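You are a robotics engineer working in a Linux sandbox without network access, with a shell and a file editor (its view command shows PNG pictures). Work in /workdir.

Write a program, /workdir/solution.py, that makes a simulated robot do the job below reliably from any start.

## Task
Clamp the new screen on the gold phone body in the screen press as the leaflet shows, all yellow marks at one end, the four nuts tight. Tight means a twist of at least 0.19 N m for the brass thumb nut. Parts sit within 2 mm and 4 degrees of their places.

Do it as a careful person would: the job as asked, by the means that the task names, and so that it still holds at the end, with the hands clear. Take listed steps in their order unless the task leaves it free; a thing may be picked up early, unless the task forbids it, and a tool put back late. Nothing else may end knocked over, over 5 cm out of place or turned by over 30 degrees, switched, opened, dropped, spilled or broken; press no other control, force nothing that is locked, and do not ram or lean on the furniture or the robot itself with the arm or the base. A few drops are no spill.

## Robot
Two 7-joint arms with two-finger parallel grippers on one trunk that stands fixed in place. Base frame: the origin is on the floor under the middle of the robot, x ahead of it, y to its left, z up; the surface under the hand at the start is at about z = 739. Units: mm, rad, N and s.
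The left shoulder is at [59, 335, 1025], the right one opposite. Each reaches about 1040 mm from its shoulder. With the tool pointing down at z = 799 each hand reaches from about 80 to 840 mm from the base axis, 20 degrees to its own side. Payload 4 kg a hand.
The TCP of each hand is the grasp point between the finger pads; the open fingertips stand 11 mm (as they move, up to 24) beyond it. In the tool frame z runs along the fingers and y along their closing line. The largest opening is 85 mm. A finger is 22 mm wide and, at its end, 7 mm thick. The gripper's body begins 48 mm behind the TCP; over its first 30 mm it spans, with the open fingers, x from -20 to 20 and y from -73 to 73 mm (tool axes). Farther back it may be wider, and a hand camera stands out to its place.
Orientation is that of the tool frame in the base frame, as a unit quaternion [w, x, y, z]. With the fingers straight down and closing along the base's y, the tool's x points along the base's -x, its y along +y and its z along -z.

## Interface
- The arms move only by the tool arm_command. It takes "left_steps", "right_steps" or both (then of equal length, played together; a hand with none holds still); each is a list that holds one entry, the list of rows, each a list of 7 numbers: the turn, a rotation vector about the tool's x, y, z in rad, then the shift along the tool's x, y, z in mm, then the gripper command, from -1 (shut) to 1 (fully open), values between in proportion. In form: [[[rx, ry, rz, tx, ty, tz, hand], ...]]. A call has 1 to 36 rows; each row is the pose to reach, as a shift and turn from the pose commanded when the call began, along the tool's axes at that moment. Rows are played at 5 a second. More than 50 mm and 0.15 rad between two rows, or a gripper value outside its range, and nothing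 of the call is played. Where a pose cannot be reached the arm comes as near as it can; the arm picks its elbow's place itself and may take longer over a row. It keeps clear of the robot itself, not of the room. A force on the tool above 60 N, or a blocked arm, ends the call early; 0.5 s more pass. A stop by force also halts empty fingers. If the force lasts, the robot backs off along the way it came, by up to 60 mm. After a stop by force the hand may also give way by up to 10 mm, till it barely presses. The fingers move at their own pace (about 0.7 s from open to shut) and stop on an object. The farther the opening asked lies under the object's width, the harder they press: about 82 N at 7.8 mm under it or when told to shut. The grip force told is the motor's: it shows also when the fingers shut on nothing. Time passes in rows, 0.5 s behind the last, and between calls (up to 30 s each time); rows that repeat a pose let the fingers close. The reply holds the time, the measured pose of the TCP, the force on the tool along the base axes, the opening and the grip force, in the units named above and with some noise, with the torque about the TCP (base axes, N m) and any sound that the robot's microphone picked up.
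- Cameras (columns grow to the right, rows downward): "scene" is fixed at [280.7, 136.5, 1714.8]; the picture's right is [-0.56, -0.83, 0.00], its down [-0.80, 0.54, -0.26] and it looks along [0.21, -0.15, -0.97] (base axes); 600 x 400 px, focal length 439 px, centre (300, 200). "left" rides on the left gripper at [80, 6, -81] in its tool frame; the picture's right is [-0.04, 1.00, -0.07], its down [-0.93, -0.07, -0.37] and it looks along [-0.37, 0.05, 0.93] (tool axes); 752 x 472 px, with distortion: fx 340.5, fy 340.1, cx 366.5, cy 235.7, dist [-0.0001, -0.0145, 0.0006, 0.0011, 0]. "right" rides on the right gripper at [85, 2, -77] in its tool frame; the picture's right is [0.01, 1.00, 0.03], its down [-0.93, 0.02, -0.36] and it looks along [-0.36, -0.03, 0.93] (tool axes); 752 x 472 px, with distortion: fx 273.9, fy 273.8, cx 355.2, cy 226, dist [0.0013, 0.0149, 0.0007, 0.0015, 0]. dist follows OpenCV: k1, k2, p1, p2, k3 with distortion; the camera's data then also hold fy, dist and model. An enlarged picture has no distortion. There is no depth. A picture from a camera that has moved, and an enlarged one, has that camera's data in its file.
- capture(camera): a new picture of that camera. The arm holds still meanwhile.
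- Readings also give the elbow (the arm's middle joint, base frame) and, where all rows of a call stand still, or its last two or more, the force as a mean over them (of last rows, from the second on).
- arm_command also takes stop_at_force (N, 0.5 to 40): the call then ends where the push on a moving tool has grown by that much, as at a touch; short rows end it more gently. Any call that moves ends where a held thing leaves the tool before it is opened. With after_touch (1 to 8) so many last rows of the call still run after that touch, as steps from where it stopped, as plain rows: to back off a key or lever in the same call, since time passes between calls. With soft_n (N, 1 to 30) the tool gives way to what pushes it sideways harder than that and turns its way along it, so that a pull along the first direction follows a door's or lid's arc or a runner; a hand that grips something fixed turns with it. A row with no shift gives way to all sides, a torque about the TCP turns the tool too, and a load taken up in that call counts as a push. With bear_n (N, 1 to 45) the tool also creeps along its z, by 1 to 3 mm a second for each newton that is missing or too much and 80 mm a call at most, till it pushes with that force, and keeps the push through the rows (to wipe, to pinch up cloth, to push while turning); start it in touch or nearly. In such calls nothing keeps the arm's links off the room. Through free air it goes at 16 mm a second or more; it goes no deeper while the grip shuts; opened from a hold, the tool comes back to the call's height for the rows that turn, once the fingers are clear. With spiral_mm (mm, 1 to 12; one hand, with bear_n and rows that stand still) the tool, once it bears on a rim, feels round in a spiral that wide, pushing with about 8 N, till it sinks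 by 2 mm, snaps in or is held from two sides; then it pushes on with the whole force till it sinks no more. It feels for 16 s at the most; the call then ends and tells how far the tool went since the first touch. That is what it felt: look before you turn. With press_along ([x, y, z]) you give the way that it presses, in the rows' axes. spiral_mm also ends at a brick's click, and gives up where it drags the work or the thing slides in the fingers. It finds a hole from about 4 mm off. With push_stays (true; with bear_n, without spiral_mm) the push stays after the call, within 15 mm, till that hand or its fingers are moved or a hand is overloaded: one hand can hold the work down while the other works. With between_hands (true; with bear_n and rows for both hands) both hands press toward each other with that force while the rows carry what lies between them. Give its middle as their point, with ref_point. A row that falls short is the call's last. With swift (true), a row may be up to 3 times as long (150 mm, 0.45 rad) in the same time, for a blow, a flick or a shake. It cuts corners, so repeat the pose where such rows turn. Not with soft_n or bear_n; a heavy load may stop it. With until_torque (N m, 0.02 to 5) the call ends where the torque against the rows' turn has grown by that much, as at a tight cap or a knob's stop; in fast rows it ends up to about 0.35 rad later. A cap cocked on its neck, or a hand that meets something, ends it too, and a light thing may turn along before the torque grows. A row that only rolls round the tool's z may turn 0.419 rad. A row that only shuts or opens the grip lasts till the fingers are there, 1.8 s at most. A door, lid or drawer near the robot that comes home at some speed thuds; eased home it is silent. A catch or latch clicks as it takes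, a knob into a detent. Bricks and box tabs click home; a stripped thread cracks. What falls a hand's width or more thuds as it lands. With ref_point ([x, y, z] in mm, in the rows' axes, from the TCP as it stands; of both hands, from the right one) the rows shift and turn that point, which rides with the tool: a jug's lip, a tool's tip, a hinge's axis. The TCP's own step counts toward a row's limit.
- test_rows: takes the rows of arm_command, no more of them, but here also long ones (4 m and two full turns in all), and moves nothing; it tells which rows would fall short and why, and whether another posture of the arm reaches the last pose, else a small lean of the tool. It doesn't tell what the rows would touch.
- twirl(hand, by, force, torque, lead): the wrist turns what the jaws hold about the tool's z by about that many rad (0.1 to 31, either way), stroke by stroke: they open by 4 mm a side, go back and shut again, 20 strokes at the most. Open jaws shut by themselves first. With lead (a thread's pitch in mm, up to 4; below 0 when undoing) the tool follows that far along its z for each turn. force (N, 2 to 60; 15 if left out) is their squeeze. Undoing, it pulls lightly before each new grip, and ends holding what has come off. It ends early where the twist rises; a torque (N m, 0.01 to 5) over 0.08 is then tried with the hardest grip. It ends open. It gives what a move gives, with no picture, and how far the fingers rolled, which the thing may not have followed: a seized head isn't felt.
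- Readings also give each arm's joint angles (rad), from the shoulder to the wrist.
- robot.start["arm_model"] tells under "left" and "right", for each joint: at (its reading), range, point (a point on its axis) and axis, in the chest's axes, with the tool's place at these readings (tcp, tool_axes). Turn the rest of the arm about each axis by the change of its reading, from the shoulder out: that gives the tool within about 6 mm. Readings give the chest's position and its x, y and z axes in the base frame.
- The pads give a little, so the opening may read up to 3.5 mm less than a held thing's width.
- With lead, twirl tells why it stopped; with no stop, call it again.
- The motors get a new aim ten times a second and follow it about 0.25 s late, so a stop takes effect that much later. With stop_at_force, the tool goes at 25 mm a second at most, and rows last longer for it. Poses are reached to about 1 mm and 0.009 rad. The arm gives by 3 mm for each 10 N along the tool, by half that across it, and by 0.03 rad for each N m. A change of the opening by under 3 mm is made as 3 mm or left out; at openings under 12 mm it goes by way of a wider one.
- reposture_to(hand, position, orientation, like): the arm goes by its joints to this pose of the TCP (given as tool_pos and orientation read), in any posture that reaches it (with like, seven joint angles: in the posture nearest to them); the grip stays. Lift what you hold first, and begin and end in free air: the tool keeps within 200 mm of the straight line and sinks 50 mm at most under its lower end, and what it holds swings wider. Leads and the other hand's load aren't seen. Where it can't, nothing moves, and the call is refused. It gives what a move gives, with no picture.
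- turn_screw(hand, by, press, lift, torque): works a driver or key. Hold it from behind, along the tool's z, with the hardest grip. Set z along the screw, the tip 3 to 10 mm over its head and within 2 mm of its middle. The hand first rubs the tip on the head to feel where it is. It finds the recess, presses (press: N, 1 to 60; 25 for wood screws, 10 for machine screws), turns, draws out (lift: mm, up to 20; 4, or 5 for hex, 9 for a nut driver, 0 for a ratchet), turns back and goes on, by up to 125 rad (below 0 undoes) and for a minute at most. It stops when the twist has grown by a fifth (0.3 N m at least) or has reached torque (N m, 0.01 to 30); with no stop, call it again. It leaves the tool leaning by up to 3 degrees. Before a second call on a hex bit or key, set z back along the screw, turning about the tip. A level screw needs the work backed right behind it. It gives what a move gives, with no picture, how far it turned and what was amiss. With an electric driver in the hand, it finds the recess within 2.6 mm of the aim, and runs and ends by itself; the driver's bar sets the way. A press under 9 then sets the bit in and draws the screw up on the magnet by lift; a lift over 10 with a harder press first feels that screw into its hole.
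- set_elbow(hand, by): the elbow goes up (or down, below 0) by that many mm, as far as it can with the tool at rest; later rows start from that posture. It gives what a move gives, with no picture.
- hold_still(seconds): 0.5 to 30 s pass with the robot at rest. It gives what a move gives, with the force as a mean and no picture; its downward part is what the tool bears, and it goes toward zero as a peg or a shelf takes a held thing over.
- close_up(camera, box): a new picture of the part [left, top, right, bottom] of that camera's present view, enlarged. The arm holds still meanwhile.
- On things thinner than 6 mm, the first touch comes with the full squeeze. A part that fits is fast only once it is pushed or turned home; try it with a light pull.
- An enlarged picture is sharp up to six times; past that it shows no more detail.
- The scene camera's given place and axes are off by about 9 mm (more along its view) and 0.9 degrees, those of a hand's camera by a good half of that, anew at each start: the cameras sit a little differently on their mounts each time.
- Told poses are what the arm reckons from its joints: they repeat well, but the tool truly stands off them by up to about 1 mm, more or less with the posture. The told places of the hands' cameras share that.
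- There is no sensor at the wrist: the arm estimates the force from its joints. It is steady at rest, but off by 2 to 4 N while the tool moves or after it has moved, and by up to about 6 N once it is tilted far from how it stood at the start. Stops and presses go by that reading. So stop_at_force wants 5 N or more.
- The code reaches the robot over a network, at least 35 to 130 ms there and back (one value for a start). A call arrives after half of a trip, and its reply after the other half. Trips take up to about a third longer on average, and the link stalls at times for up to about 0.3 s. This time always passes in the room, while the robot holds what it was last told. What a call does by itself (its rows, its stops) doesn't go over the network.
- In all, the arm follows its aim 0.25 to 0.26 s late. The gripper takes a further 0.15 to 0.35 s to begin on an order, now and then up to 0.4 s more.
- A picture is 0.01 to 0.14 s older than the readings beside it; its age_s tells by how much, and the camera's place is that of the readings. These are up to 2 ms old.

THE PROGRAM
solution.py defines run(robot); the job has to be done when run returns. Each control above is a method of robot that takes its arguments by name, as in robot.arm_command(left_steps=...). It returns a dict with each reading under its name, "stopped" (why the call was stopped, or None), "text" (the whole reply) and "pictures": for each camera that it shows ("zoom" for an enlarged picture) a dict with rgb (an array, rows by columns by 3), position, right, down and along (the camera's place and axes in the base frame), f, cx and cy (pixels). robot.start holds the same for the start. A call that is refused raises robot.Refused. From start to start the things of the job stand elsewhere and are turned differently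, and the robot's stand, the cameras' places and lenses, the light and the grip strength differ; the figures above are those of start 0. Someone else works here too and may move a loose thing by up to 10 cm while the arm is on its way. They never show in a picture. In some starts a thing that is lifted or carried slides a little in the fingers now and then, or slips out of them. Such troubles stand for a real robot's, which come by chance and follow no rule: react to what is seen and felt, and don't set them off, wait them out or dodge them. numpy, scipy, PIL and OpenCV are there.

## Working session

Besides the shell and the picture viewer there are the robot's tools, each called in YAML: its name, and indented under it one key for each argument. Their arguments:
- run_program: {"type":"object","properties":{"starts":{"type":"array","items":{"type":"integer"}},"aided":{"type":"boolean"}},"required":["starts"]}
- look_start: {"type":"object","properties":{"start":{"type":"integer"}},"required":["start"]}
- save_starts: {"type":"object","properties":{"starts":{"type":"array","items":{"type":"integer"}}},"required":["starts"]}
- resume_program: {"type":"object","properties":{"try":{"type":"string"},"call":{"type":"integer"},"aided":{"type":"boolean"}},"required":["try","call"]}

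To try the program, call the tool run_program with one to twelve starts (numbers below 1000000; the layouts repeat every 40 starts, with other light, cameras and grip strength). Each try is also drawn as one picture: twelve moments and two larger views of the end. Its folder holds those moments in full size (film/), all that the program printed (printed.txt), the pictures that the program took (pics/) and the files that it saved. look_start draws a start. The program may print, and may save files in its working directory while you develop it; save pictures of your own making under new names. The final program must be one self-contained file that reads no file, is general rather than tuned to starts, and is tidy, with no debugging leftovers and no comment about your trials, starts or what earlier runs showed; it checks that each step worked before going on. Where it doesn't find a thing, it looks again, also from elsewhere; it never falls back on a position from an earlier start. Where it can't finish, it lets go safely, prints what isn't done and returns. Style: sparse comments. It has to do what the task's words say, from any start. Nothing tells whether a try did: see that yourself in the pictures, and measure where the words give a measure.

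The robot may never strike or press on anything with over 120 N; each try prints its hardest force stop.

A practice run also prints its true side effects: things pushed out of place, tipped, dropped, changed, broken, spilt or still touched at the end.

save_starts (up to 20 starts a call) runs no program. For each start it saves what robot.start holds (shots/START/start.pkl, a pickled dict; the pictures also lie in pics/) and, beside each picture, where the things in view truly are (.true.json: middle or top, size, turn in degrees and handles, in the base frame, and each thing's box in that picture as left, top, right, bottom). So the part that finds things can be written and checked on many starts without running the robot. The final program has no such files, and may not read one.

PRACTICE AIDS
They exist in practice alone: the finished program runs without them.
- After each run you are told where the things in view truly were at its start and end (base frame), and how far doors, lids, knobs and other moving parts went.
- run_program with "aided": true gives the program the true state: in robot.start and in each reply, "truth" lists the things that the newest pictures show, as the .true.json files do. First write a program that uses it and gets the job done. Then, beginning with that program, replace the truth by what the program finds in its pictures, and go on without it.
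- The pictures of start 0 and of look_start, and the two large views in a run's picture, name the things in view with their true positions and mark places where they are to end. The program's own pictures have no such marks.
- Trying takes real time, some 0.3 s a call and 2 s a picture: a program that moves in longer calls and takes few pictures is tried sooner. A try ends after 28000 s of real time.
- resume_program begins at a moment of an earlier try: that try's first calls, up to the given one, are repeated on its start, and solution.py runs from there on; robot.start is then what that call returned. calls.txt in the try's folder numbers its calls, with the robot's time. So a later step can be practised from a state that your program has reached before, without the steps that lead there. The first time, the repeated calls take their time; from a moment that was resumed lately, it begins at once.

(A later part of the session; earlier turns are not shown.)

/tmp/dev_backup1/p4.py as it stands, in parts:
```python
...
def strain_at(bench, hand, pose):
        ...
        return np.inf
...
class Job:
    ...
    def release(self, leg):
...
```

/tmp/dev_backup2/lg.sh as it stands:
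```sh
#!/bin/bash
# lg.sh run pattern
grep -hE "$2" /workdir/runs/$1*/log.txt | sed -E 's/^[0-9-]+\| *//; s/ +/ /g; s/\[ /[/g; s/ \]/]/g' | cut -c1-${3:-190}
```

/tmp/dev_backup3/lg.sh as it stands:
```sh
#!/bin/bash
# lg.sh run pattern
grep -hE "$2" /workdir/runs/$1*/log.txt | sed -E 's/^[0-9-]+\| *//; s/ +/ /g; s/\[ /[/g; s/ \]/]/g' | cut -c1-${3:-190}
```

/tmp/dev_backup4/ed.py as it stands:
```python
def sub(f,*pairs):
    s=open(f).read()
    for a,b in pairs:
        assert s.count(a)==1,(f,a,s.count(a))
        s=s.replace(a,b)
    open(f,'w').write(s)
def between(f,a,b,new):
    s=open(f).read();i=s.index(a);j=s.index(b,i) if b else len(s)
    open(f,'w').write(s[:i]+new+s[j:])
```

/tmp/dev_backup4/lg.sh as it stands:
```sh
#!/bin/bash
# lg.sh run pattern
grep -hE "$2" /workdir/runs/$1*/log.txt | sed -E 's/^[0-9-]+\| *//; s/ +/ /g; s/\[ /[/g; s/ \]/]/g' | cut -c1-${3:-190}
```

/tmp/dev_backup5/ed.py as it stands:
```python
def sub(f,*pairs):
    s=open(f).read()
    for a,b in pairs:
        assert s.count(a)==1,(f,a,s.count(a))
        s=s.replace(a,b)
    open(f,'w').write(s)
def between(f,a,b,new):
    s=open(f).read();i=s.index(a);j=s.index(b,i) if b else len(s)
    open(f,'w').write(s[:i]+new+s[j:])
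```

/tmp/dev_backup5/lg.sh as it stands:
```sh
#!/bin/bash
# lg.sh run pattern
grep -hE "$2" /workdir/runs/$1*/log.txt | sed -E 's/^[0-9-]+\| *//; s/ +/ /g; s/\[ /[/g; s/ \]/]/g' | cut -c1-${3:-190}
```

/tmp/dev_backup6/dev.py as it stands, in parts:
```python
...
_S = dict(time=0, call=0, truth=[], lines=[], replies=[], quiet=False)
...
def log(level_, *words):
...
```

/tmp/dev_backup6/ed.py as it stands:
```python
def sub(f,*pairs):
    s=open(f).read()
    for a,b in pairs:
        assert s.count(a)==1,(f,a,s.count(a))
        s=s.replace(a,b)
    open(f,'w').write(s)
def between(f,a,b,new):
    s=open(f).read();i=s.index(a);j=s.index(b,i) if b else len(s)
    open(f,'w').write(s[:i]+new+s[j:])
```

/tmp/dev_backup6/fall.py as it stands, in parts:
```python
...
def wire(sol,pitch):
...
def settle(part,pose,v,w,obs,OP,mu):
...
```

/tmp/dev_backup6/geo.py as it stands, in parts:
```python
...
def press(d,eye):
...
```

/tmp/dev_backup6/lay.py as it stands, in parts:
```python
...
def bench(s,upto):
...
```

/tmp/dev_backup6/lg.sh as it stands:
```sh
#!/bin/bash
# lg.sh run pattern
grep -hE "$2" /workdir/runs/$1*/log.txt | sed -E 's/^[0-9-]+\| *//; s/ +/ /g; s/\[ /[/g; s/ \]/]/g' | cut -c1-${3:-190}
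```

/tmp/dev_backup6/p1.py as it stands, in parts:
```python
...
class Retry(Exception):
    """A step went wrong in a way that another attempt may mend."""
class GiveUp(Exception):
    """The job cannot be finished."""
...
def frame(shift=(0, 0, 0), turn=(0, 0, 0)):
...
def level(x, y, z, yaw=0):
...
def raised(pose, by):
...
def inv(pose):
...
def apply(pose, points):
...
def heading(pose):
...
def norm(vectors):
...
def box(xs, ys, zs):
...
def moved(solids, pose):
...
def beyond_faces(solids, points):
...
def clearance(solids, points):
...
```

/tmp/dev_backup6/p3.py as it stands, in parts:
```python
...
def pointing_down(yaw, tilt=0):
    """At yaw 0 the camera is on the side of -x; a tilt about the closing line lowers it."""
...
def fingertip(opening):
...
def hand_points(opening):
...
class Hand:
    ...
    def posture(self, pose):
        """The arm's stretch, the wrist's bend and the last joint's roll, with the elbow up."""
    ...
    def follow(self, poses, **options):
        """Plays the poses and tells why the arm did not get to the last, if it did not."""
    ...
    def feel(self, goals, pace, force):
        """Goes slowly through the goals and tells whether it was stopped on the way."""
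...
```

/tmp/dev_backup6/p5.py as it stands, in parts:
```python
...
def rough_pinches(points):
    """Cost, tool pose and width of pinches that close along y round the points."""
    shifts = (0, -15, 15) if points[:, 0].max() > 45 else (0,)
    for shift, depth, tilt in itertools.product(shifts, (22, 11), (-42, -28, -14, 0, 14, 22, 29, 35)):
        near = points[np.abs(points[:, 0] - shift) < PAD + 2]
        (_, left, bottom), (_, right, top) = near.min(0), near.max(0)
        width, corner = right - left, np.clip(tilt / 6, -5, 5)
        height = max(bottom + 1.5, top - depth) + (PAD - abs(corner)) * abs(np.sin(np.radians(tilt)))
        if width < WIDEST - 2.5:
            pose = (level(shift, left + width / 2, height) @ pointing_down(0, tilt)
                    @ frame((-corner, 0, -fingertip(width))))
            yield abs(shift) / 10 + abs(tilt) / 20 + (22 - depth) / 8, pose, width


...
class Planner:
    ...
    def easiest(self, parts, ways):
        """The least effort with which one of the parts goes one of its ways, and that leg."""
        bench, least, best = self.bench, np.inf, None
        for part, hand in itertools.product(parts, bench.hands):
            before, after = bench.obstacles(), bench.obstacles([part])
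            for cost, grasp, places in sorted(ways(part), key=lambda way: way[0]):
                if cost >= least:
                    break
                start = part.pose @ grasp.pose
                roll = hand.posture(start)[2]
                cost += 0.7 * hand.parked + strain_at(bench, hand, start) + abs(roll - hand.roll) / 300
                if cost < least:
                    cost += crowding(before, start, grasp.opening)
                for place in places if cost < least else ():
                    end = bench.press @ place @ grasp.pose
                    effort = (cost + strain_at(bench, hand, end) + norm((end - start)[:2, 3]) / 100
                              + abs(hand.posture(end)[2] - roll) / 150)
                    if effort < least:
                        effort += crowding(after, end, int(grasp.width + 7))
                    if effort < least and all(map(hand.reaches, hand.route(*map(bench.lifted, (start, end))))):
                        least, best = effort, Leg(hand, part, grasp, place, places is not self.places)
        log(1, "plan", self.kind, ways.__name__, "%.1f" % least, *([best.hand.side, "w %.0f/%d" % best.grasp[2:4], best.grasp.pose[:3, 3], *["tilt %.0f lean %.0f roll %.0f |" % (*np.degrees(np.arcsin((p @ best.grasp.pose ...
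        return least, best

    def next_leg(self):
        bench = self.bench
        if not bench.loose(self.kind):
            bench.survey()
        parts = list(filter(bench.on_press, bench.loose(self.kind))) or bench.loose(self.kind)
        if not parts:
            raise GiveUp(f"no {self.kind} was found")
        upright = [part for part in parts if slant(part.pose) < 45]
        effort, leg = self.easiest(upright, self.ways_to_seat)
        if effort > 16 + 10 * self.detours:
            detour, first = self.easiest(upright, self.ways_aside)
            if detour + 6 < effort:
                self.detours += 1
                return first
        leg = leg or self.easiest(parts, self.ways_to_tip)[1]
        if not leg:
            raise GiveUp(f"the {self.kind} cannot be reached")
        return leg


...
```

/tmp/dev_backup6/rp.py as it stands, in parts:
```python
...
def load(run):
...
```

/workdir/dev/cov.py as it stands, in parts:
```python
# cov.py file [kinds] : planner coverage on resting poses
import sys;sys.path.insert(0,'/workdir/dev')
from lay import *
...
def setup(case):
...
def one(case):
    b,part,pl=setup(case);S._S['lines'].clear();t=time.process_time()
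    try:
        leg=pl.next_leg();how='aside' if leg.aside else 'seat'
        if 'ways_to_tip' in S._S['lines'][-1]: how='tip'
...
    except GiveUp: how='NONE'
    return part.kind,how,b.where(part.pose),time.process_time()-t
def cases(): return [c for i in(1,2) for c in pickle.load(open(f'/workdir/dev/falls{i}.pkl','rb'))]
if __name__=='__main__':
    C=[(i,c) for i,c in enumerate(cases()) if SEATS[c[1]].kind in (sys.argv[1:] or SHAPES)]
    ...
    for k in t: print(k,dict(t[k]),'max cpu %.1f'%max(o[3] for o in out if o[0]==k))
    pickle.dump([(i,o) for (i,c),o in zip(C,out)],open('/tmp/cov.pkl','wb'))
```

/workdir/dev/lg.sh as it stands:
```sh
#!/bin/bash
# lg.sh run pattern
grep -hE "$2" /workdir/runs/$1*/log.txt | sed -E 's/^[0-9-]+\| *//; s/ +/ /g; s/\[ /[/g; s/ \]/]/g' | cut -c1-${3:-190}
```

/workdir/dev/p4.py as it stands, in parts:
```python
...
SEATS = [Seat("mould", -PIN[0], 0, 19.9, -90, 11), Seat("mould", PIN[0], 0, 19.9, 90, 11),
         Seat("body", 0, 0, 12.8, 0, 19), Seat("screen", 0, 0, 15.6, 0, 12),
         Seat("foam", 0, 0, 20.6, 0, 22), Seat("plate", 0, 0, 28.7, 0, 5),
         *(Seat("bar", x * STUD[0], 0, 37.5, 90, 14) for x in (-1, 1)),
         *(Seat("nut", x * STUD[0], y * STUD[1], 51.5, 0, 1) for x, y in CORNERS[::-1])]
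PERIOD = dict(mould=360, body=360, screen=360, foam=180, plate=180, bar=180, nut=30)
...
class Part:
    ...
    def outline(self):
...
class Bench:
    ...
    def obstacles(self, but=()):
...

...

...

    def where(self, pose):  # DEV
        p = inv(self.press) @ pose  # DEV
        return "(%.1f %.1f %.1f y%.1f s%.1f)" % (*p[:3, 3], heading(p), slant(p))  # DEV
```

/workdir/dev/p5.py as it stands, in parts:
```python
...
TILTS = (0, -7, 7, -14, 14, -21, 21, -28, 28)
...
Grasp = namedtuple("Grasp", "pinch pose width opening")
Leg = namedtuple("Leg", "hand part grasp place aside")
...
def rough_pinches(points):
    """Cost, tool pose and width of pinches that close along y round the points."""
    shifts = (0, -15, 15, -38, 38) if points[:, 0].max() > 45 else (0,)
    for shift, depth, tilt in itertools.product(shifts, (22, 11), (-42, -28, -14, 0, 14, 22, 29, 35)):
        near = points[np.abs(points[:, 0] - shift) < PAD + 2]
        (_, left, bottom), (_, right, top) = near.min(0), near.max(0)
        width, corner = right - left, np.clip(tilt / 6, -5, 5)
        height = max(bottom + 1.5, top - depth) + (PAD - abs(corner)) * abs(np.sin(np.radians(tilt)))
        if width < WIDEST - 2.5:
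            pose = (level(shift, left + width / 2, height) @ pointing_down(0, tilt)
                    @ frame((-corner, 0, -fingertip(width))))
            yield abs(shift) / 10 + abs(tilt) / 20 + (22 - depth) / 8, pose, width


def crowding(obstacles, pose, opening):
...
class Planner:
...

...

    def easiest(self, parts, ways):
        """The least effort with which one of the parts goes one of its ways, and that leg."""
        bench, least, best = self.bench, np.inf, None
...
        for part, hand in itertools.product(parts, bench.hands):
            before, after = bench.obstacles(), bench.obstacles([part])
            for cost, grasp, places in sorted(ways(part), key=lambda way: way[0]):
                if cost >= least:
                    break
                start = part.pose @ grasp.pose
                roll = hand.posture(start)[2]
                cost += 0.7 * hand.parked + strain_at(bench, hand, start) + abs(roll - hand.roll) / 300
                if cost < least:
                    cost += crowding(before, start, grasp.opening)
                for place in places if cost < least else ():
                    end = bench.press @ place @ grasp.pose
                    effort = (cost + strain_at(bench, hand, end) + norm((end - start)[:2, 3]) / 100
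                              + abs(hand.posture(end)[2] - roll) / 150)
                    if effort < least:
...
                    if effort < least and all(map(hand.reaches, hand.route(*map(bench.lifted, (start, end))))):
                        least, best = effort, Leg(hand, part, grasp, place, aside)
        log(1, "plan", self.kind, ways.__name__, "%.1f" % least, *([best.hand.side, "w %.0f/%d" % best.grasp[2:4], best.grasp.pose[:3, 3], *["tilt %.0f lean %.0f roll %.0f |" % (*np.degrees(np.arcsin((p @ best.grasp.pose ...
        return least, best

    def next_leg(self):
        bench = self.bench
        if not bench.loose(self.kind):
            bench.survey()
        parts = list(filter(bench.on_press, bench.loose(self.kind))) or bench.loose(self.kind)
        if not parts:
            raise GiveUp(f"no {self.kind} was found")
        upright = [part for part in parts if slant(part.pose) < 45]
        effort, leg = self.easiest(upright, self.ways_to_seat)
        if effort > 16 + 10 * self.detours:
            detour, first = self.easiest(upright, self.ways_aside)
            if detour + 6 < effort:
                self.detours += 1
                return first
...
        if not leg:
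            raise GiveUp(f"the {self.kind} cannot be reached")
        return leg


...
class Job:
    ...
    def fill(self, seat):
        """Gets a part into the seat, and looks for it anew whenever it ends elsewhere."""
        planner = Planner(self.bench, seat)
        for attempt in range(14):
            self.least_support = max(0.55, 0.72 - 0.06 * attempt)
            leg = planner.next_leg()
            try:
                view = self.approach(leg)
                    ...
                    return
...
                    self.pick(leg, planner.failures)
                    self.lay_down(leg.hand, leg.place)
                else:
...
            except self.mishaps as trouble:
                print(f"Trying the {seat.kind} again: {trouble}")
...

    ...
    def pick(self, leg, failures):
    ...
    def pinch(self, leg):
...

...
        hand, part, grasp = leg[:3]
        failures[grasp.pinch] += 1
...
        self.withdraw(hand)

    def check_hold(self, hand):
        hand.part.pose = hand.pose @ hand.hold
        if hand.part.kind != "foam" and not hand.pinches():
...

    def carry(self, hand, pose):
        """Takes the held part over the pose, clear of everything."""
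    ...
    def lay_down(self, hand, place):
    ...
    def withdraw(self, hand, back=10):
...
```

```bash
cd /workdir && rm -rf /tmp/dev_backup6 && cp -r dev /tmp/dev_backup6 && python - <<'EOF'
import sys; sys.path.insert(0,'dev')
from ed import sub
sub('dev/p4.py',
 ('''    def where(self, pose):  # DEV
''','''    def slides(self, part):
        """Places that the part can slide to, each with the distance that it gains from the press."""
        def outside(pose):
            return max(np.abs(pose[:2, 3]) - (92, 62))

        points, others, lying = part.shape.edges[:, :3], self.solids([part]), inv(self.press) @ part.pose
        touching = min(0, clearance(others, part.outline())) - 1
        for angle in np.radians(range(0, 360, 30)):
            way = [level(far * np.cos(angle), far * np.sin(angle), 0) @ lying for far in range(5, 31, 5)]
            if all(clearance(others, apply(self.press @ place, points)) > touching for place in way):
                yield outside(way[-1]) - outside(lying), way[-1]

    def where(self, pose):  # DEV
'''))
sub('dev/p5.py',
 ('''    shifts = (0, -15, 15) if points''','''    shifts = (0, -15, 15, -38, 38) if points'''),
 ('''    def easiest(self, parts, ways):
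''','''    def ways_to_drag(self, part):
        """Ways for the shut fingertips to draw a part clear that lies too near the press for a pinch."""
        slides = list(self.bench.slides(part))
        middle, solids = apply(part.pose, part.shape.core).mean(0), part.solids()
        for yaw, tilt, lean in itertools.product(range(0, 360, 30), TILTS, (0, -12, 12)):
            pose = (level(*middle, heading(self.bench.press) + yaw) @ frame(turn=(lean, 0, 0))
                    @ pointing_down(0, tilt) @ frame((-np.clip(tilt, -8, 8), 0, -fingertip(0))))
            while clearance(solids, apply(pose, hand_points(0))) < 1:
                pose = raised(pose, 2)
            for index, (gain, place) in enumerate(slides):
                cost = (abs(tilt) + abs(lean)) / 7 + (30 - gain) / 2 + 4 * self.failures[index]
                yield cost, Grasp(index, inv(part.pose) @ pose, 0, 0), [place]

    def easiest(self, parts, ways):
'''),
 ('''        bench, least, best = self.bench, np.inf, None
''','''        bench, least, best = self.bench, np.inf, None
        aside = ways != self.ways_to_seat
'''),
 ('''                        effort += crowding(after, end, int(grasp.width + 7))
''','''                        effort += min(gap + crowding(after, raised(end, gap), int(grasp.width + 7))
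                                      for gap in {0, 9 * aside})
'''),
 ('Leg(hand, part, grasp, place, places is not self.places)','Leg(hand, part, grasp, place, aside)'),
 ('''        leg = leg or self.easiest(parts, self.ways_to_tip)[1]
''','''        for ways in (self.ways_to_tip, self.ways_to_drag):
            leg = leg or self.easiest(parts, ways)[1]
'''),
 ('''                self.pick(leg, planner.failures)
                self.lay_down(leg.hand, leg.place)
''','''                if leg.grasp.width:
                    self.pick(leg, planner.failures)
                    self.lay_down(leg.hand, leg.place)
                else:
                    self.drag(leg, planner.failures)
'''),
 ('''    def check_hold(self, hand):
''','''    def drag(self, leg, failures):
        hand, part, grasp = leg[:3]
        failures[grasp.pinch] += 1
        touch = part.pose @ grasp.pose
        hand.feel([raised(touch, 6)], 5, 9)
        hand.feel([raised(touch, -8)], 1.5, 6)
        shift = level(*(self.bench.press @ leg.place - part.pose)[:2, 3], 0)
        hand.follow([raised(hand.aim, -2)])
        log(1, "press on", hand.pose[:3, 3] - touch[:3, 3], hand.force)  # DEV
        hand.feel([shift @ hand.aim], 3, 15)
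        log(1, "dragged", hand.pose[:3, 3] - touch[:3, 3], hand.force)  # DEV
        part.pose = level(*(hand.pose - touch)[:2, 3], 0) @ part.pose
        self.withdraw(hand)

    def check_hold(self, hand):
'''))
sub('dev/cov.py',("if len(leg)!=5: how='push'","if not leg.grasp.width: how='drag'"))
EOF
python build.py; export OMP_NUM_THREADS=1 OPENBLAS_NUM_THREADS=1; time timeout 570 python dev/cov.py
```

```text
1728 lines
535 start 2 seat 8 nut (53.0 166.1 -3.9 y-119.6 s6.5)
bar {'seat': 86, 'drag': 17, 'tip': 11} max cpu 5.1
body {'tip': 7, 'seat': 127, 'aside': 3, 'drag': 1} max cpu 5.5
mould {'aside': 1, 'seat': 62, 'tip': 24, 'drag': 3} max cpu 3.6
nut {'tip': 75, 'seat': 100, 'drag': 19, 'NONE': 1} max cpu 4.1
plate {'seat': 51} max cpu 0.8
screen {'seat': 60, 'tip': 6, 'drag': 3, 'aside': 3} max cpu 5.9
real	3m58.616s
user	7m49.082s
sys	0m0.695s
```

```bash
cd /workdir && cat > dev/chain.py <<'EOF'
import sys;sys.path.insert(0,'/workdir/dev')
from cov import *
from fall import settle,wire
def chain(i):
    case=C[i];b,part,pl=setup(case);rails=bench(case[0],case[1])[2];b,part,pl=setup(case)
    sol=np.r_[b.solids([part]),rails];OP=np.concatenate([wire(x,4) for x in sol])
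    obs=np.r_[sol,moved(np.array([box((-365,365),(-72,130),(-99,b.board)),box((-999,999),(-999,999),(-99,b.table))]),b.room)]
    out=[]
    for step in range(9):
        out.append(b.where(part.pose))
        try: leg=pl.next_leg()
        except GiveUp: out.append('NONE');break
        if not leg.aside: out.append('SEAT');break
        if not leg.grasp.width: pl.failures[leg.grasp.pinch]+=1
        out.append('lay' if leg.grasp.width else 'drag')
        pose=raised(b.press@leg.place,.5)
        near=beyond_faces(obs,[pose[:3,3]]).max(1)[:,0]<160
        end=settle(part,pose,np.zeros(3),np.zeros(3),obs[near],OP[norm((OP-pose[:3,3])[:,:2])<250],.6)
        b.parts.remove(part);part=Part(part.kind,part.shape,end);b.parts.append(part)
    return i,case[0],part.kind,out
C=cases()
if __name__=='__main__':
    I=[i for i,o in pickle.load(open('/tmp/cov.pkl','rb')) if o[1] in sys.argv[1:]]
    import re
    with Pool(2) as p:
        for i,s,k,o in p.imap(chain,I): print(i,s,k,re.sub(r'\.\d','',' '.join(o)),flush=True)
EOF
export OMP_NUM_THREADS=1 OPENBLAS_NUM_THREADS=1; time timeout 570 python dev/chain.py drag | sort -k3,3 | cut -c1-230
```

```text
218 15 bar (104 -4 -4 y96 s0) drag (134 -4 -4 y96 s0) SEAT
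220 1 bar (123 -0 -5 y-90 s0) drag (153 -0 -5 y-89 s1) SEAT
222 8 bar (107 4 -4 y92 s0) drag (137 4 -4 y92 s0) SEAT
224 8 bar (107 3 -4 y91 s0) drag (137 3 -4 y91 s0) SEAT
257 0 bar (-104 -1 -5 y-89 s0) drag (-130 -0 -5 y-82 s0) SEAT
287 11 bar (110 3 -5 y92 s0) drag (140 3 -5 y92 s0) SEAT
302 16 bar (100 0 -4 y-85 s0) drag (130 0 -4 y-85 s0) SEAT
335 7 bar (-100 5 -4 y-88 s0) drag (-117 2 -4 y-110 s0) SEAT
345 8 bar (110 1 -4 y93 s0) drag (134 0 -4 y103 s0) SEAT
358 12 bar (82 0 7 y-89 s0) drag (112 0 -4 y-89 s0) SEAT
392 7 bar (108 -1 -4 y89 s0) drag (137 -1 -4 y91 s0) SEAT
435 5 bar (-116 -0 -5 y-85 s0) drag (-145 -0 -5 y-87 s0) SEAT
436 5 bar (-109 4 -5 y-94 s0) drag (-137 4 -5 y-94 s0) SEAT
440 18 bar (-102 4 -5 y-87 s0) drag (-132 4 -5 y-89 s0) SEAT
530 4 bar (-103 3 -5 y91 s0) drag (-132 5 -5 y92 s0) SEAT
63 12 bar (81 0 7 y-91 s0) drag (111 0 -4 y-91 s0) SEAT
646 16 bar (111 -0 -4 y-89 s0) drag (141 -0 -5 y-89 s0) SEAT
550 15 body (-123 -14 -7 y-93 s166) drag (-155 -15 -6 y-108 s167) lay (-159 -145 -19 y83 s180) lay (-160 -145 -19 y83 s180) lay (-160 -145 -19 y83 s180) lay (-160 -145 -19 y83 s180) lay (-160 -145 -19 y83 s180) lay (-160 -145 -19 
240 13 mould (55 138 -6 y16 s73) drag (25 138 -6 y16 s73) drag (55 138 -6 y16 s73) drag (25 138 -6 y16 s73) drag (55 138 -6 y16 s73) drag (72 173 -12 y-51 s90) NONE
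54 5 mould (-70 45 12 y-86 s93) drag (-69 75 3 y-90 s94) lay (-164 -146 1 y-75 s0) SEAT
659 10 mould (-32 152 1 y-11 s0) drag (-204 558 -16 y178 s160) NONE
101 13 nut (-1 53 -0 y174 s180) drag (-1 83 -13 y-146 s180) drag (-1 113 -13 y-145 s180) lay (94 -130 -4 y-45 s0) SEAT
110 0 nut (-44 76 -13 y32 s180) drag (-44 106 -13 y32 s180) lay (-59 -143 -4 y-98 s0) SEAT
154 1 nut (64 57 17 y170 s51) drag (63 82 2 y180 s32) drag (78 99 1 y180 s0) SEAT
197 18 nut (-41 77 1 y-129 s0) drag (-41 107 1 y-129 s0) SEAT
206 8 nut (-59 -52 -0 y-153 s180) drag (-59 -81 -15 y173 s166) lay (-64 -160 -4 y-135 s0) SEAT
305 9 nut (-64 59 -0 y-2 s180) drag (-64 89 -14 y98 s180) lay (94 -130 -4 y135 s0) SEAT
356 4 nut (-1 -56 -0 y-177 s180) drag (-1 -86 -18 y-102 s180) lay (146 -131 -4 y-135 s0) SEAT
39 3 nut (-69 -55 -0 y176 s180) drag (-69 -85 -19 y6 s180) lay (-145 -130 -4 y135 s0) SEAT
433 4 nut (-1 42 -0 y-179 s180) drag (-1 70 -6 y0 s147) lay (76 -148 -6 y-45 s90) lay (81 -143 -4 y-45 s0) SEAT
477 13 nut (-37 77 -13 y-126 s180) drag (-37 107 -13 y-122 s180) lay (-93 -128 -4 y143 s0) SEAT
517 18 nut (-58 52 -0 y38 s180) drag (-58 82 -12 y61 s180) lay (-65 -155 -18 y-121 s180) lay (-81 -164 -4 y100 s0) SEAT
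532 6 nut (-6 -56 -0 y169 s180) drag (-6 -86 -18 y39 s180) lay (-146 -131 -4 y-45 s0) SEAT
555 8 nut (1 45 -0 y30 s180) drag (1 75 -12 y-147 s180) drag (1 105 -12 y-147 s180) lay (94 -132 -4 y-37 s0) SEAT
562 17 nut (40 67 -5 y-6 s146) drag (40 94 -12 y100 s180) lay (61 -145 -4 y180 s0) SEAT
563 17 nut (29 71 -12 y113 s180) drag (29 101 -12 y113 s180) lay (92 -130 -4 y35 s0) SEAT
574 0 nut (-1 -52 -0 y-138 s180) drag (-1 -82 -15 y-176 s166) lay (167 -145 -6 y90 s90) lay (154 -145 -4 y90 s0) SEAT
607 11 nut (-10 -51 -0 y-177 s180) drag (-10 -80 -15 y-177 s165) lay (64 -161 -4 y135 s0) SEAT
76 18 nut (7 51 -0 y20 s180) drag (7 81 -12 y129 s180) drag (7 111 -12 y129 s180) lay (64 -157 -4 y-35 s0) SEAT
77 18 nut (58 52 -0 y-15 s180) drag (58 82 -12 y22 s180) lay (-61 -145 -4 y90 s0) SEAT
103 18 screen (-125 27 -7 y-89 s169) drag (-155 26 -5 y-89 s164) lay (-160 -145 -18 y-130 s180) lay (-160 -145 -18 y-131 s180) lay (-160 -145 -18 y-131 s180) lay (-160 -145 -18 y-131 s180) lay (-160 -145 -18 y-131 s180) lay (-160 
192 11 screen (-122 13 -7 y-88 s169) drag (-152 14 -6 y-87 s168) lay (-160 -145 -18 y-20 s180) lay (-160 -145 -18 y-20 s180) lay (-160 -145 -18 y-20 s180) lay (-160 -145 -18 y-20 s180) lay (-160 -145 -18 y-20 s180) lay (-160 -145 
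296 4 screen (-126 19 -6 y-69 s170) drag (-155 18 -10 y-72 s175) lay (-160 -145 -18 y102 s180) lay (-160 -145 -18 y102 s180) lay (-160 -145 -18 y101 s180) lay (-160 -145 -18 y101 s180) lay (-160 -145 -18 y101 s180) lay (-160 -145 
real	1m47.983s
user	3m27.782s
sys	0m0.341s
```

```bash
cd /workdir && python - <<'EOF'
import sys; sys.path.insert(0,'dev')
from ed import sub
sub('dev/p4.py',
 ('''        """Places that the part can slide to, each with the distance that it gains from the press."""
        def outside(pose):
            return max(np.abs(pose[:2, 3]) - (92, 62))
''','''        """Places that the part can slide to, each with its gain toward the free strip round the press."""
        def astray(pose):
            return abs(max(np.abs(pose[:2, 3]) - (140, 105)))
'''),
 ('yield outside(way[-1]) - outside(lying), way[-1]','yield astray(lying) - astray(way[-1]), way[-1]'))
EOF
cat > dev/awk.py <<'EOF'

_fill, _set_down, _run_down = Job.fill, Job.set_down, Job.run_down
_AWK = {3: (-77, 78, 9, 16), 6: (-106, 0, 10, 90), 7: (88, 0, 12, 90), 8: (41, 77, 14, 0), 9: (0, -50, 20, 0)}
def _fill2(self, seat):
    if SEATS.index(seat) > max(_AWK):
        raise GiveUp("test over")
    _S["awk"] = _AWK.get(SEATS.index(seat))
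    _fill(self, seat)
def _set_down2(self, hand, place, entry):
    spot = _S.pop("awk", None)
    if not spot:
        return _set_down(self, hand, place, entry)
    b = self.bench
    poses = [b.press @ level(*b.scale * np.array(spot[:3]), spot[3] + t) for t in range(0, 360, PERIOD[hand.part.kind])]
    obs = b.obstacles([hand.part])
    def up(p):
        while crowding(obs, p @ inv(hand.hold), int(hand.opening + 6)) == np.inf:
            p = raised(p, 2)
        return p
    pose = min(map(up, poses), key=lambda p: strain_at(b, hand, p @ inv(hand.hold)) + p[2, 3] / 5 + abs(hand.posture(p @ inv(hand.hold))[2] - hand.roll) / 150)
    self.carry(hand, pose)
    hand.feel([pose @ inv(hand.hold)], 4, 8)
    self.check_hold(hand)
    log(0, "AWK", hand.part.kind, b.where(hand.part.pose))
    self.release(hand)
    raise Retry("set down awkwardly for the test")
Job.fill, Job.set_down = _fill2, _set_down2
EOF
python build.py dev/awk.py
```

```text
1755 lines
```

run_program:
  starts: [10,4]
  aided: true

```text
start 10: the program ran to its end; ended at 849 s after 387 calls; force stops 0; side effects: none; picture: runs/022_start10/film.png
truly, at the start (base frame, mm): green mould end middle [743.0, 49.0, 757.0], turned 21.0 degrees; blue clamp bar middle [636.0, 265.0, 756.0], turned -87.0 degrees; green mould end middle [736.0, -83.0, 757.0], turned 172.0 degrees; blue clamp bar middle [664.0, -298.0, 756.0], turned 74.0 degrees; gold phone body middle [715.0, -211.0, 756.0], turned 106.0 degrees; new white screen middle [684.0, 165.0, 754.0], turned -102.0 degrees; orange foam pad middle [621.0, -200.0, 753.0], turned -87.0 degrees; black pressure plate middle [595.0, 151.0, 756.0], turned 93.0 degrees; brass thumb nut middle [583.0, 309.0, 752.0],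 turned -125.0 degrees; brass thumb nut middle [649.0, 321.0, 752.0], turned 16.0 degrees; brass thumb nut middle [618.0, -333.0, 752.0], turned 14.0 degrees; brass thumb nut middle [683.0, -364.0, 752.0], turned 16.0 degrees; screen press middle [636.0, -18.0, 773.0], turned -87.0 degrees; grey job board middle [665.0, -16.0, 746.0], turned -87.0 degrees; blue contact plate middle [658.0, -483.0, 755.0], turned -91.0 degrees; green radio board middle [735.0, -484.0, 755.0], turned -91.0 degrees
truly, at the end (base frame, mm): green mould end middle [634.0, 43.0, 769.0], turned 94.0 degrees; blue clamp bar middle [632.0, 87.0, 749.0], turned -87.0 degrees; green mould end middle [639.0, -78.0, 769.0], turned -87.0 degrees; blue clamp bar middle [634.0, 15.0, 791.0], turned 93.0 degrees; gold phone body middle [637.0, -17.0, 767.0], turned -87.0 degrees; new white screen middle [637.0, -18.0, 772.0], turned -87.0 degrees; orange foam pad middle [635.0, -18.0, 776.0], turned -87.0 degrees; black pressure plate middle [637.0, -19.0, 783.0], turned 93.0 degrees; brass thumb nut middle [583.0, 309.0, 752.0], turned -125.0 degrees; brass thumb nut middle [649.0, 321.0, 752.0], turned 16.0 degrees; brass thumb nut middle [618.0, -333.0, 752.0], turned 14.0 degrees; brass thumb nut middle [683.0, -364.0, 752.0], turned 16.0 degrees
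Trying the screen again: set down awkwardly for the test
Trying the plate again: it slipped out of the fingers
Trying the bar again: set down awkwardly for the test
Trying the bar again: it slipped out of the fingers
Not done, as the bar could not be fitted. Still to fit: bar, nut, nut, nut, nut.
 387  848.7 end: real 1232 cpu 193 retries 4

start 4: the program ran to its end; ended at 1104 s after 424 calls; force stops 0; side effects: none; picture: runs/022_start4/film.png
truly, at the start (base frame, mm): green mould end middle [655.0, -16.0, 766.0], turned 176.0 degrees; blue clamp bar middle [595.0, 209.0, 763.0], turned -77.0 degrees; green mould end middle [640.0, -134.0, 766.0], turned 174.0 degrees; blue clamp bar middle [552.0, -342.0, 765.0], turned 89.0 degrees; gold phone body middle [537.0, 97.0, 765.0], turned 80.0 degrees; new white screen middle [626.0, 101.0, 763.0], turned 96.0 degrees; orange foam pad middle [505.0, -245.0, 763.0], turned -96.0 degrees; black pressure plate middle [593.0, -246.0, 765.0], turned 102.0 degrees; brass thumb nut middle [550.0, 251.0, 761.0], turned -117.0 degrees; brass thumb nut middle [617.0, 252.0, 761.0], turned -65.0 degrees; brass thumb nut middle [505.0, -389.0, 761.0], turned 18.0 degrees; brass thumb nut middle [581.0, -395.0, 761.0], turned -76.0 degrees; screen press middle [546.0, -71.0, 782.0], turned -96.0 degrees; grey job board middle [574.0, -74.0, 755.0], turned -96.0 degrees; green radio board middle [495.0, -509.0, 763.0], turned -85.0 degrees; blue contact plate middle [421.0, -515.0, 763.0], turned -85.0 degrees
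truly, at the end (base frame, mm): green mould end middle [553.0, -11.0, 779.0], turned 84.0 degrees; blue clamp bar middle [543.0, -199.0, 758.0], turned 83.0 degrees; green mould end middle [541.0, -132.0, 779.0], turned -96.0 degrees; blue clamp bar middle [550.0, -40.0, 800.0], turned 84.0 degrees; gold phone body middle [546.0, -72.0, 776.0], turned -96.0 degrees; new white screen middle [547.0, -71.0, 781.0], turned -96.0 degrees; orange foam pad middle [547.0, -72.0, 785.0], turned -95.0 degrees; black pressure plate middle [546.0, -71.0, 792.0], turned 84.0 degrees; brass thumb nut middle [551.0, 251.0, 761.0], turned -117.0 degrees; brass thumb nut middle [618.0, 252.0, 761.0], turned -65.0 degrees; brass thumb nut middle [505.0, -389.0, 761.0], turned 18.0 degrees; brass thumb nut middle [581.0, -396.0, 761.0], turned -76.0 degrees; blue contact plate middle [421.0, -515.0, 763.0], turned -85.0 degrees; green radio board middle [495.0, -509.0, 763.0], turned -85.0 degrees; test fixture middle [451.0, -640.0, 772.0], turned -85.0 degrees; beige job board middle [474.0, -637.0, 756.0], turned -85.0 degrees
Trying the screen again: set down awkwardly for the test
Trying the screen again: the fingers did not get hold
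Trying the plate again: it does not sit in its place
Trying the bar again: it is not where it was
Trying the bar again: set down awkwardly for the test
Trying the bar again: set down awkwardly for the test
Not done, as the bar could not be fitted. Still to fit: bar, nut, nut, nut, nut.
 424 1103.4 end: real 1695 cpu 370 retries 6
```

```bash
cd /workdir && for s in 10 4; do echo == $s; dev/lg.sh 022_start$s 'AWK|RETRY|plan (screen|bar).* (left|right)|press on|dragged|inspect|gripped (screen|bar)|placed (plate|screen)' 165 | head -52 | sed -E 's/inspect (\w+) \([^)]*\)/inspect \1/; s/ \| tilt[^|]*\|//'; done
```

```text
== 10
79 137.4 plan screen ways_to_seat 3.3 left w 57/68 [-0. 0. 15.72] tilt 0 lean -0 roll 274 (0.0 0.0 15.4 y0.0 s0.0)
84 149.1 gripped screen 57.2 57.1 [-0.5 -0.4 1.5] [-0.03 0.3 -0.39]
88 156.7 AWK screen (-76.1 76.7 24.7 y15.8 s0.2)
90 159.8 RETRY screen set down awkwardly for the test
96 167.4 inspect screen 3 0.95 (-80.0 84.2 -3.3 y7.7 s14.9) T[-0.1 0.4 0.6] yaw -79.0/-79 tilt 15
96 167.4 plan screen ways_to_seat 28.2 left w 57/68 [-13.96 -1.6 17.18] tilt 21 lean 10 roll 107 (0.0 0.0 15.4 y0.0 s0.0)
96 167.4 plan screen ways_aside 35.5 left w 57/68 [-13.96 -1.6 17.18] tilt 21 lean 10 roll 107 (-80.1 -145.3 -15.9 y-0.3 s0.0)
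100 188.0 gripped screen 57.2 56.8 [-1.3 -2. 3.8] [-0.6 -0.57 1.06]
110 201.1 placed screen off [-0.07 0.73 0.6] [-0.05 -0.06 0.18]
140 252.6 RETRY plate it slipped out of the fingers
146 261.8 inspect plate 3 0.95 (-84.3 -18.1 23.7 y19.7 s25.6) T[0.3 -0.5 0.3] yaw 115.0/-67 tilt 26
148 272.1 placed plate off [-84.82 -17.58 -4.9] [-3.75 -25.74 19.67]
160 289.3 placed plate off [0.26 1.15 0.88] [-0.34 -0.43 0.31]
160 289.3 plan bar ways_to_seat 3.4 left w 20/30 [0. -0. 18.7] tilt -0 lean -0 roll 190 (-31.6 0.0 37.0 y90.0 s0.0)
164 298.6 gripped bar 19.7 19.7 [-1.8 0. 1.7] [-0.05 0.3 -0.39]
168 306.6 AWK bar (-104.8 -0.1 9.8 y89.9 s0.3)
170 309.4 RETRY bar set down awkwardly for the test
176 319.6 inspect bar 3 0.83 (-105.0 0.2 -6.3 y89.9 s0.9) T[-0. 0.4 -1.] yaw -87.0/3 tilt 0
176 319.6 plan bar ways_to_seat 4.7 right w 20/30 [0. -0. 18.7] tilt 0 lean -0 roll 199 (-31.6 0.0 37.0 y90.0 s0.0)
181 355.1 gripped bar 19.7 19.7 [-0.4 0.1 2.4] [0.65 -0.45 1.41]
183 357.7 RETRY bar it slipped out of the fingers
189 368.1 inspect bar 3 0.97 (281.7 18.4 -4.7 y45.4 s0.9) T[0.8 0. -0.6] yaw 48.0/-42 tilt 0
189 368.1 plan bar ways_to_seat 4.1 right w 20/30 [0. -0. 18.7] tilt 0 lean -1 roll 224 (-31.6 0.0 37.0 y90.0 s0.0)
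193 380.6 gripped bar 19.7 19.7 [0.3 -0.3 0.9] [0.06 0.33 -0.27]
203 392.6 plan bar ways_to_drag 3.2 left w 0/0 [0.08 -0.37 26.39] tilt -0 lean -0 roll 206 (-134.3 -0.1 -6.3 y89.7 s0.9)
209 409.8 press on [0.32 -0.29 -0.46] [-1.7 0.5 3.3]
210 412.5 dragged [-1.18 30.21 -2.56] [-1. -1.6 0.]
217 424.2 inspect bar 3 0.97 (-104.1 -0.1 -6.2 y89.6 s0.1) T[-0. 0.2 -0.9] yaw -87.0/3 tilt 0
217 424.2 plan bar ways_to_drag 4.4 left w 0/0 [-0.01 0.03 26.4] tilt -0 lean 0 roll 296 (-130.1 -15.1 -6.2 y89.6 s0.1)
222 441.9 press on [0.56 -0.18 -2.53] [-1.8 0. 4.9]
223 444.5 dragged [-16.74 25.32 -4.53] [-1.2 0. 1.]
230 454.0 inspect bar 3 0.97 (-104.1 -0.1 -6.1 y89.6 s0.3) T[-0. 0.2 -0.8] yaw -87.0/3 tilt 0
230 454.0 plan bar ways_to_drag 4.4 left w 0/0 [-0.01 -0.08 26.4] tilt -0 lean -0 roll 206 (-130.1 14.9 -6.1 y89.6 s0.3)
235 470.6 press on [-0.02 0.02 -0.2] [-2.4 0.5 3.3]
236 473.3 dragged [13.78 26.92 -3.2] [-1.4 -1. -0.1]
243 485.0 inspect bar 3 0.98 (-104.8 0.0 -6.1 y89.6 s0.8) T[0. -0.1 -0.9] yaw -87.0/3 tilt 0
243 485.0 plan bar ways_to_drag 6.4 left w 0/0 [-0.03 -0.32 26.4] tilt -0 lean 0 roll 206 (-134.8 0.0 -6.1 y89.6 s0.8)
248 501.7 press on [0.15 0.01 -0.34] [-1.5 -0.8 2.8]
249 504.3 dragged [-0.95 30.21 -2.24] [-0.4 -1. 0.2]
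256 516.0 inspect bar 3 0.91 (-104.7 0.0 -6.7 y89.5 s1.2) T[0. -0.2 -1.4] yaw -87.0/3 tilt 0
256 516.0 plan bar ways_to_drag 8.6 left w 0/0 [-0.03 -0.53 26.39] tilt -0 lean 0 roll 296 (-130.7 -15.0 -6.7 y89.5 s1.2)
261 534.1 press on [0.15 0.12 -2.31] [-2.4 0.4 3.4]
262 537.4 dragged [-16.45 24.52 -4.41] [-0.6 -2. -1.6]
269 547.5 inspect bar 3 0.95 (-105.4 0.0 -6.1 y89.6 s0.7) T[-0. -0.5 -0.8] yaw -87.0/3 tilt 0
269 547.5 plan bar ways_to_drag 8.4 left w 0/0 [0.04 -0.27 26.4] tilt -0 lean -0 roll 206 (-131.4 15.0 -6.1 y89.6 s0.7)
274 564.3 press on [-0.04 0.02 -0.32] [-1.8 -0.6 4.2]
275 567.0 dragged [14.06 26.62 -2.52] [-1.7 -0.6 0.2]
282 579.0 inspect bar 3 0.98 (-105.6 0.0 -6.4 y89.5 s0.8) T[-0. -0.3 -1.2] yaw -87.0/3 tilt 0
282 579.0 plan bar ways_to_drag 10.0 left w 0/0 [-0.04 -0.35 26.39] tilt -0 lean -0 roll 296 (-120.6 -25.9 -6.4 y89.5 s0.8)
287 597.3 press on [0.2 0.59 -2.49] [-1.1 -1. 4.4]
288 600.1 dragged [-25.7 13.09 -2.49] [0.5 -0.8 3.8]
295 609.6 inspect bar 3 0.96 (-105.7 0.1 -6.4 y89.6 s0.2) T[0.1 -0.2 -1.1] yaw -87.0/3 tilt 0
== 4
94 162.4 plan screen ways_to_seat 3.7 left w 57/68 [-0. 0. 15.66] tilt -0 lean 0 roll 119 (-0.0 0.0 15.5 y0.0 s0.0)
98 170.2 gripped screen 57.4 57.1 [0.4 -0.8 -0.5] [-0.16 0.26 -1.]
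103 182.6 AWK screen (-76.4 77.3 24.3 y16.3 s0.1)
105 185.5 RETRY screen set down awkwardly for the test
111 193.2 inspect screen 3 0.97 (-76.9 78.8 -1.0 y14.8 s13.5) T[-0.5 0.7 0.7] yaw -81.0/-81 tilt 13
111 193.2 plan screen ways_to_seat 16.1 right w 57/63 [11.68 0. 19.13] tilt 16 lean -13 roll 100 (-0.0 0.0 15.5 y0.0 s0.0)
111 193.2 plan screen ways_aside 12.8 left w 57/68 [-37.06 0. 16.86] tilt 4 lean 13 roll 120 (-79.6 -145.0 -15.9 y0.0 s0.0)
116 214.9 gripped screen 57.4 53.6 [-1.4 1.3 -0.1] [0.47 -0.92 1.1]
117 216.3 RETRY screen the fingers did not get hold
125 231.6 inspect screen 3 0.95 (-76.7 76.3 -1.2 y9.3 s14.8) T[-0. 0.8 0.5] yaw -87.0/-87 tilt 15
125 231.6 plan screen ways_to_seat 16.0 right w 57/68 [-15.06 0. 17.74] tilt 16 lean -15 roll 107 (-0.0 0.0 15.5 y0.0 s0.0)
125 231.6 plan screen ways_aside 13.4 left w 57/68 [-22.2 0. 16.86] tilt 5 lean 15 roll 117 (-79.6 -145.0 -15.9 y0.0 s0.0)
130 246.3 gripped screen 57.4 57.1 [-1.4 0.6 -0.1] [0.86 0.02 0.32]
140 260.9 placed screen off [0.4 0.42 0.27] [0.34 -0.25 0.05]
175 318.4 placed plate off [-3.68 0.54 1.2] [0.26 -1.58 0.16]
175 318.4 RETRY plate it does not sit in its place
181 328.6 inspect plate 3 0.86 (-1.2 0.3 28.9 y179.9 s0.2) T[0.3 0.1 0.] yaw 84.0/84 tilt 0
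183 353.2 placed plate off [3.79 -0.57 1.7] [-0.09 1.22 0.11]
195 369.7 placed plate off [0.38 0.27 0.88] [0.11 -0.28 -0.26]
195 369.7 plan bar ways_to_seat 3.8 left w 20/30 [0. -0. 18.68] tilt -0 lean -0 roll 205 (-31.7 -0.0 37.1 y90.0 s0.0)
198 376.1 RETRY bar it is not where it was
204 386.9 inspect bar 3 0.91 (-283.8 21.2 0.5 y108.2 s4.8) T[-0.3 0.6 0.7] yaw -77.0/13 tilt 5
204 386.9 plan bar ways_to_seat 3.1 left w 20/30 [0. -0. 18.68] tilt -4 lean -2 roll 206 (-31.7 -0.0 37.1 y90.0 s0.0)
208 394.8 gripped bar 19.8 19.6 [0. -1.6 -0.5] [-0.07 -0.16 0.17]
212 403.1 AWK bar (-105.4 0.1 9.5 y90.2 s0.3)
214 406.2 RETRY bar set down awkwardly for the test
220 416.8 inspect bar 3 0.92 (-105.4 0.5 -4.5 y90.1 s1.2) T[0.4 -0. 0.7] yaw -95.0/-5 tilt 0
220 416.8 plan bar ways_to_seat 4.6 right w 20/30 [0. -0. 18.68] tilt 0 lean -0 roll 179 (-31.7 -0.0 37.1 y90.0 s0.0)
225 431.8 gripped bar 19.8 19.6 [-0.3 -0.8 -0.8] [0.22 -0.26 -0.89]
235 446.8 plan bar ways_to_drag 2.4 right w 0/0 [0.02 0.65 26.38] tilt -0 lean 0 roll 222 (-135.7 0.6 -4.5 y90.0 s1.2)
240 460.2 press on [0.55 0.19 -1.34] [-2.1 -0.2 2.5]
241 462.8 dragged [3.15 27.69 -2.04] [-3. -4.1 2.6]
249 478.1 inspect bar 3 0.89 (-105.6 0.4 -5.4 y90.1 s1.1) T[0.3 -0.3 -0.2] yaw -95.0/-5 tilt 0
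249 478.1 plan bar ways_to_drag 4.4 left w 0/0 [-0. -0.57 26.38] tilt -0 lean -0 roll 206 (-131.6 -14.6 -5.4 y90.1 s1.1)
254 517.1 press on [0.4 -0.51 -0.59] [-0.1 -2.5 4.8]
255 519.7 dragged [-12. 26.99 -2.29] [1.3 -1.4 -0.2]
262 532.0 inspect bar 3 0.93 (-106.7 0.4 -5.1 y90.0 s0.1) T[0.4 -0.1 0.1] yaw -95.0/-5 tilt 0
262 532.0 plan bar ways_to_drag 4.3 left w 0/0 [-0.03 0.04 26.38] tilt -0 lean -0 roll 236 (-132.7 15.4 -5.1 y90.0 s0.1)
267 549.5 press on [0.07 -0.08 -1.96] [0. -0.5 3.6]
268 552.4 dragged [17.97 24.72 -4.96] [-2.1 -2. -0.8]
275 564.0 inspect bar 3 0.98 (-107.6 0.5 -5.0 y90.1 s0.3) T[0.5 -0.2 0.2] yaw -95.0/-5 tilt 0
275 564.0 plan bar ways_to_drag 6.3 left w 0/0 [0.06 -0.11 26.38] tilt -0 lean -0 roll 236 (-137.6 0.5 -5.0 y90.1 s0.3)
280 581.4 press on [-0.4 0.07 -2.] [-0.1 -0.8 4.1]
281 584.2 dragged [3.9 31.57 -1.9] [-0.7 0.4 3.3]
288 595.9 inspect bar 3 0.96 (-116.5 1.1 -5.0 y90.2 s0.4) T[-0. -0.3 0.2] yaw -95.0/-5 tilt 0
288 595.9 plan bar ways_to_drag 6.8 left w 0/0 [0.01 0.22 26.38] tilt -0 lean -0 roll 205 (-142.5 -13.9 -5.0 y90.2 s0.4)
293 613.5 press on [-0.09 -0.29 -0.14] [-1.3 0.1 2.6]
294 616.1 dragged [-11.49 24.91 -0.24] [-0.6 -5.8 1.6]
301 628.4 inspect bar 3 0.93 (-117.3 1.1 -4.8 y90.2 s1.0) T[0. 0.5 0.3] yaw -95.0/-5 tilt 0
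301 628.4 plan bar ways_to_seat 13.9 left w 20/25 [0. 2.13 17.72] tilt 0 lean 4 roll 200 (31.7 -0.0 37.1 y90.0 s0.0)
305 641.8 gripped bar 19.8 20.1 [0.1 1.9 3.3] [0.54 2.32 1.99]
309 649.5 AWK bar (87.4 0.2 31.6 y89.9 s0.3)
```

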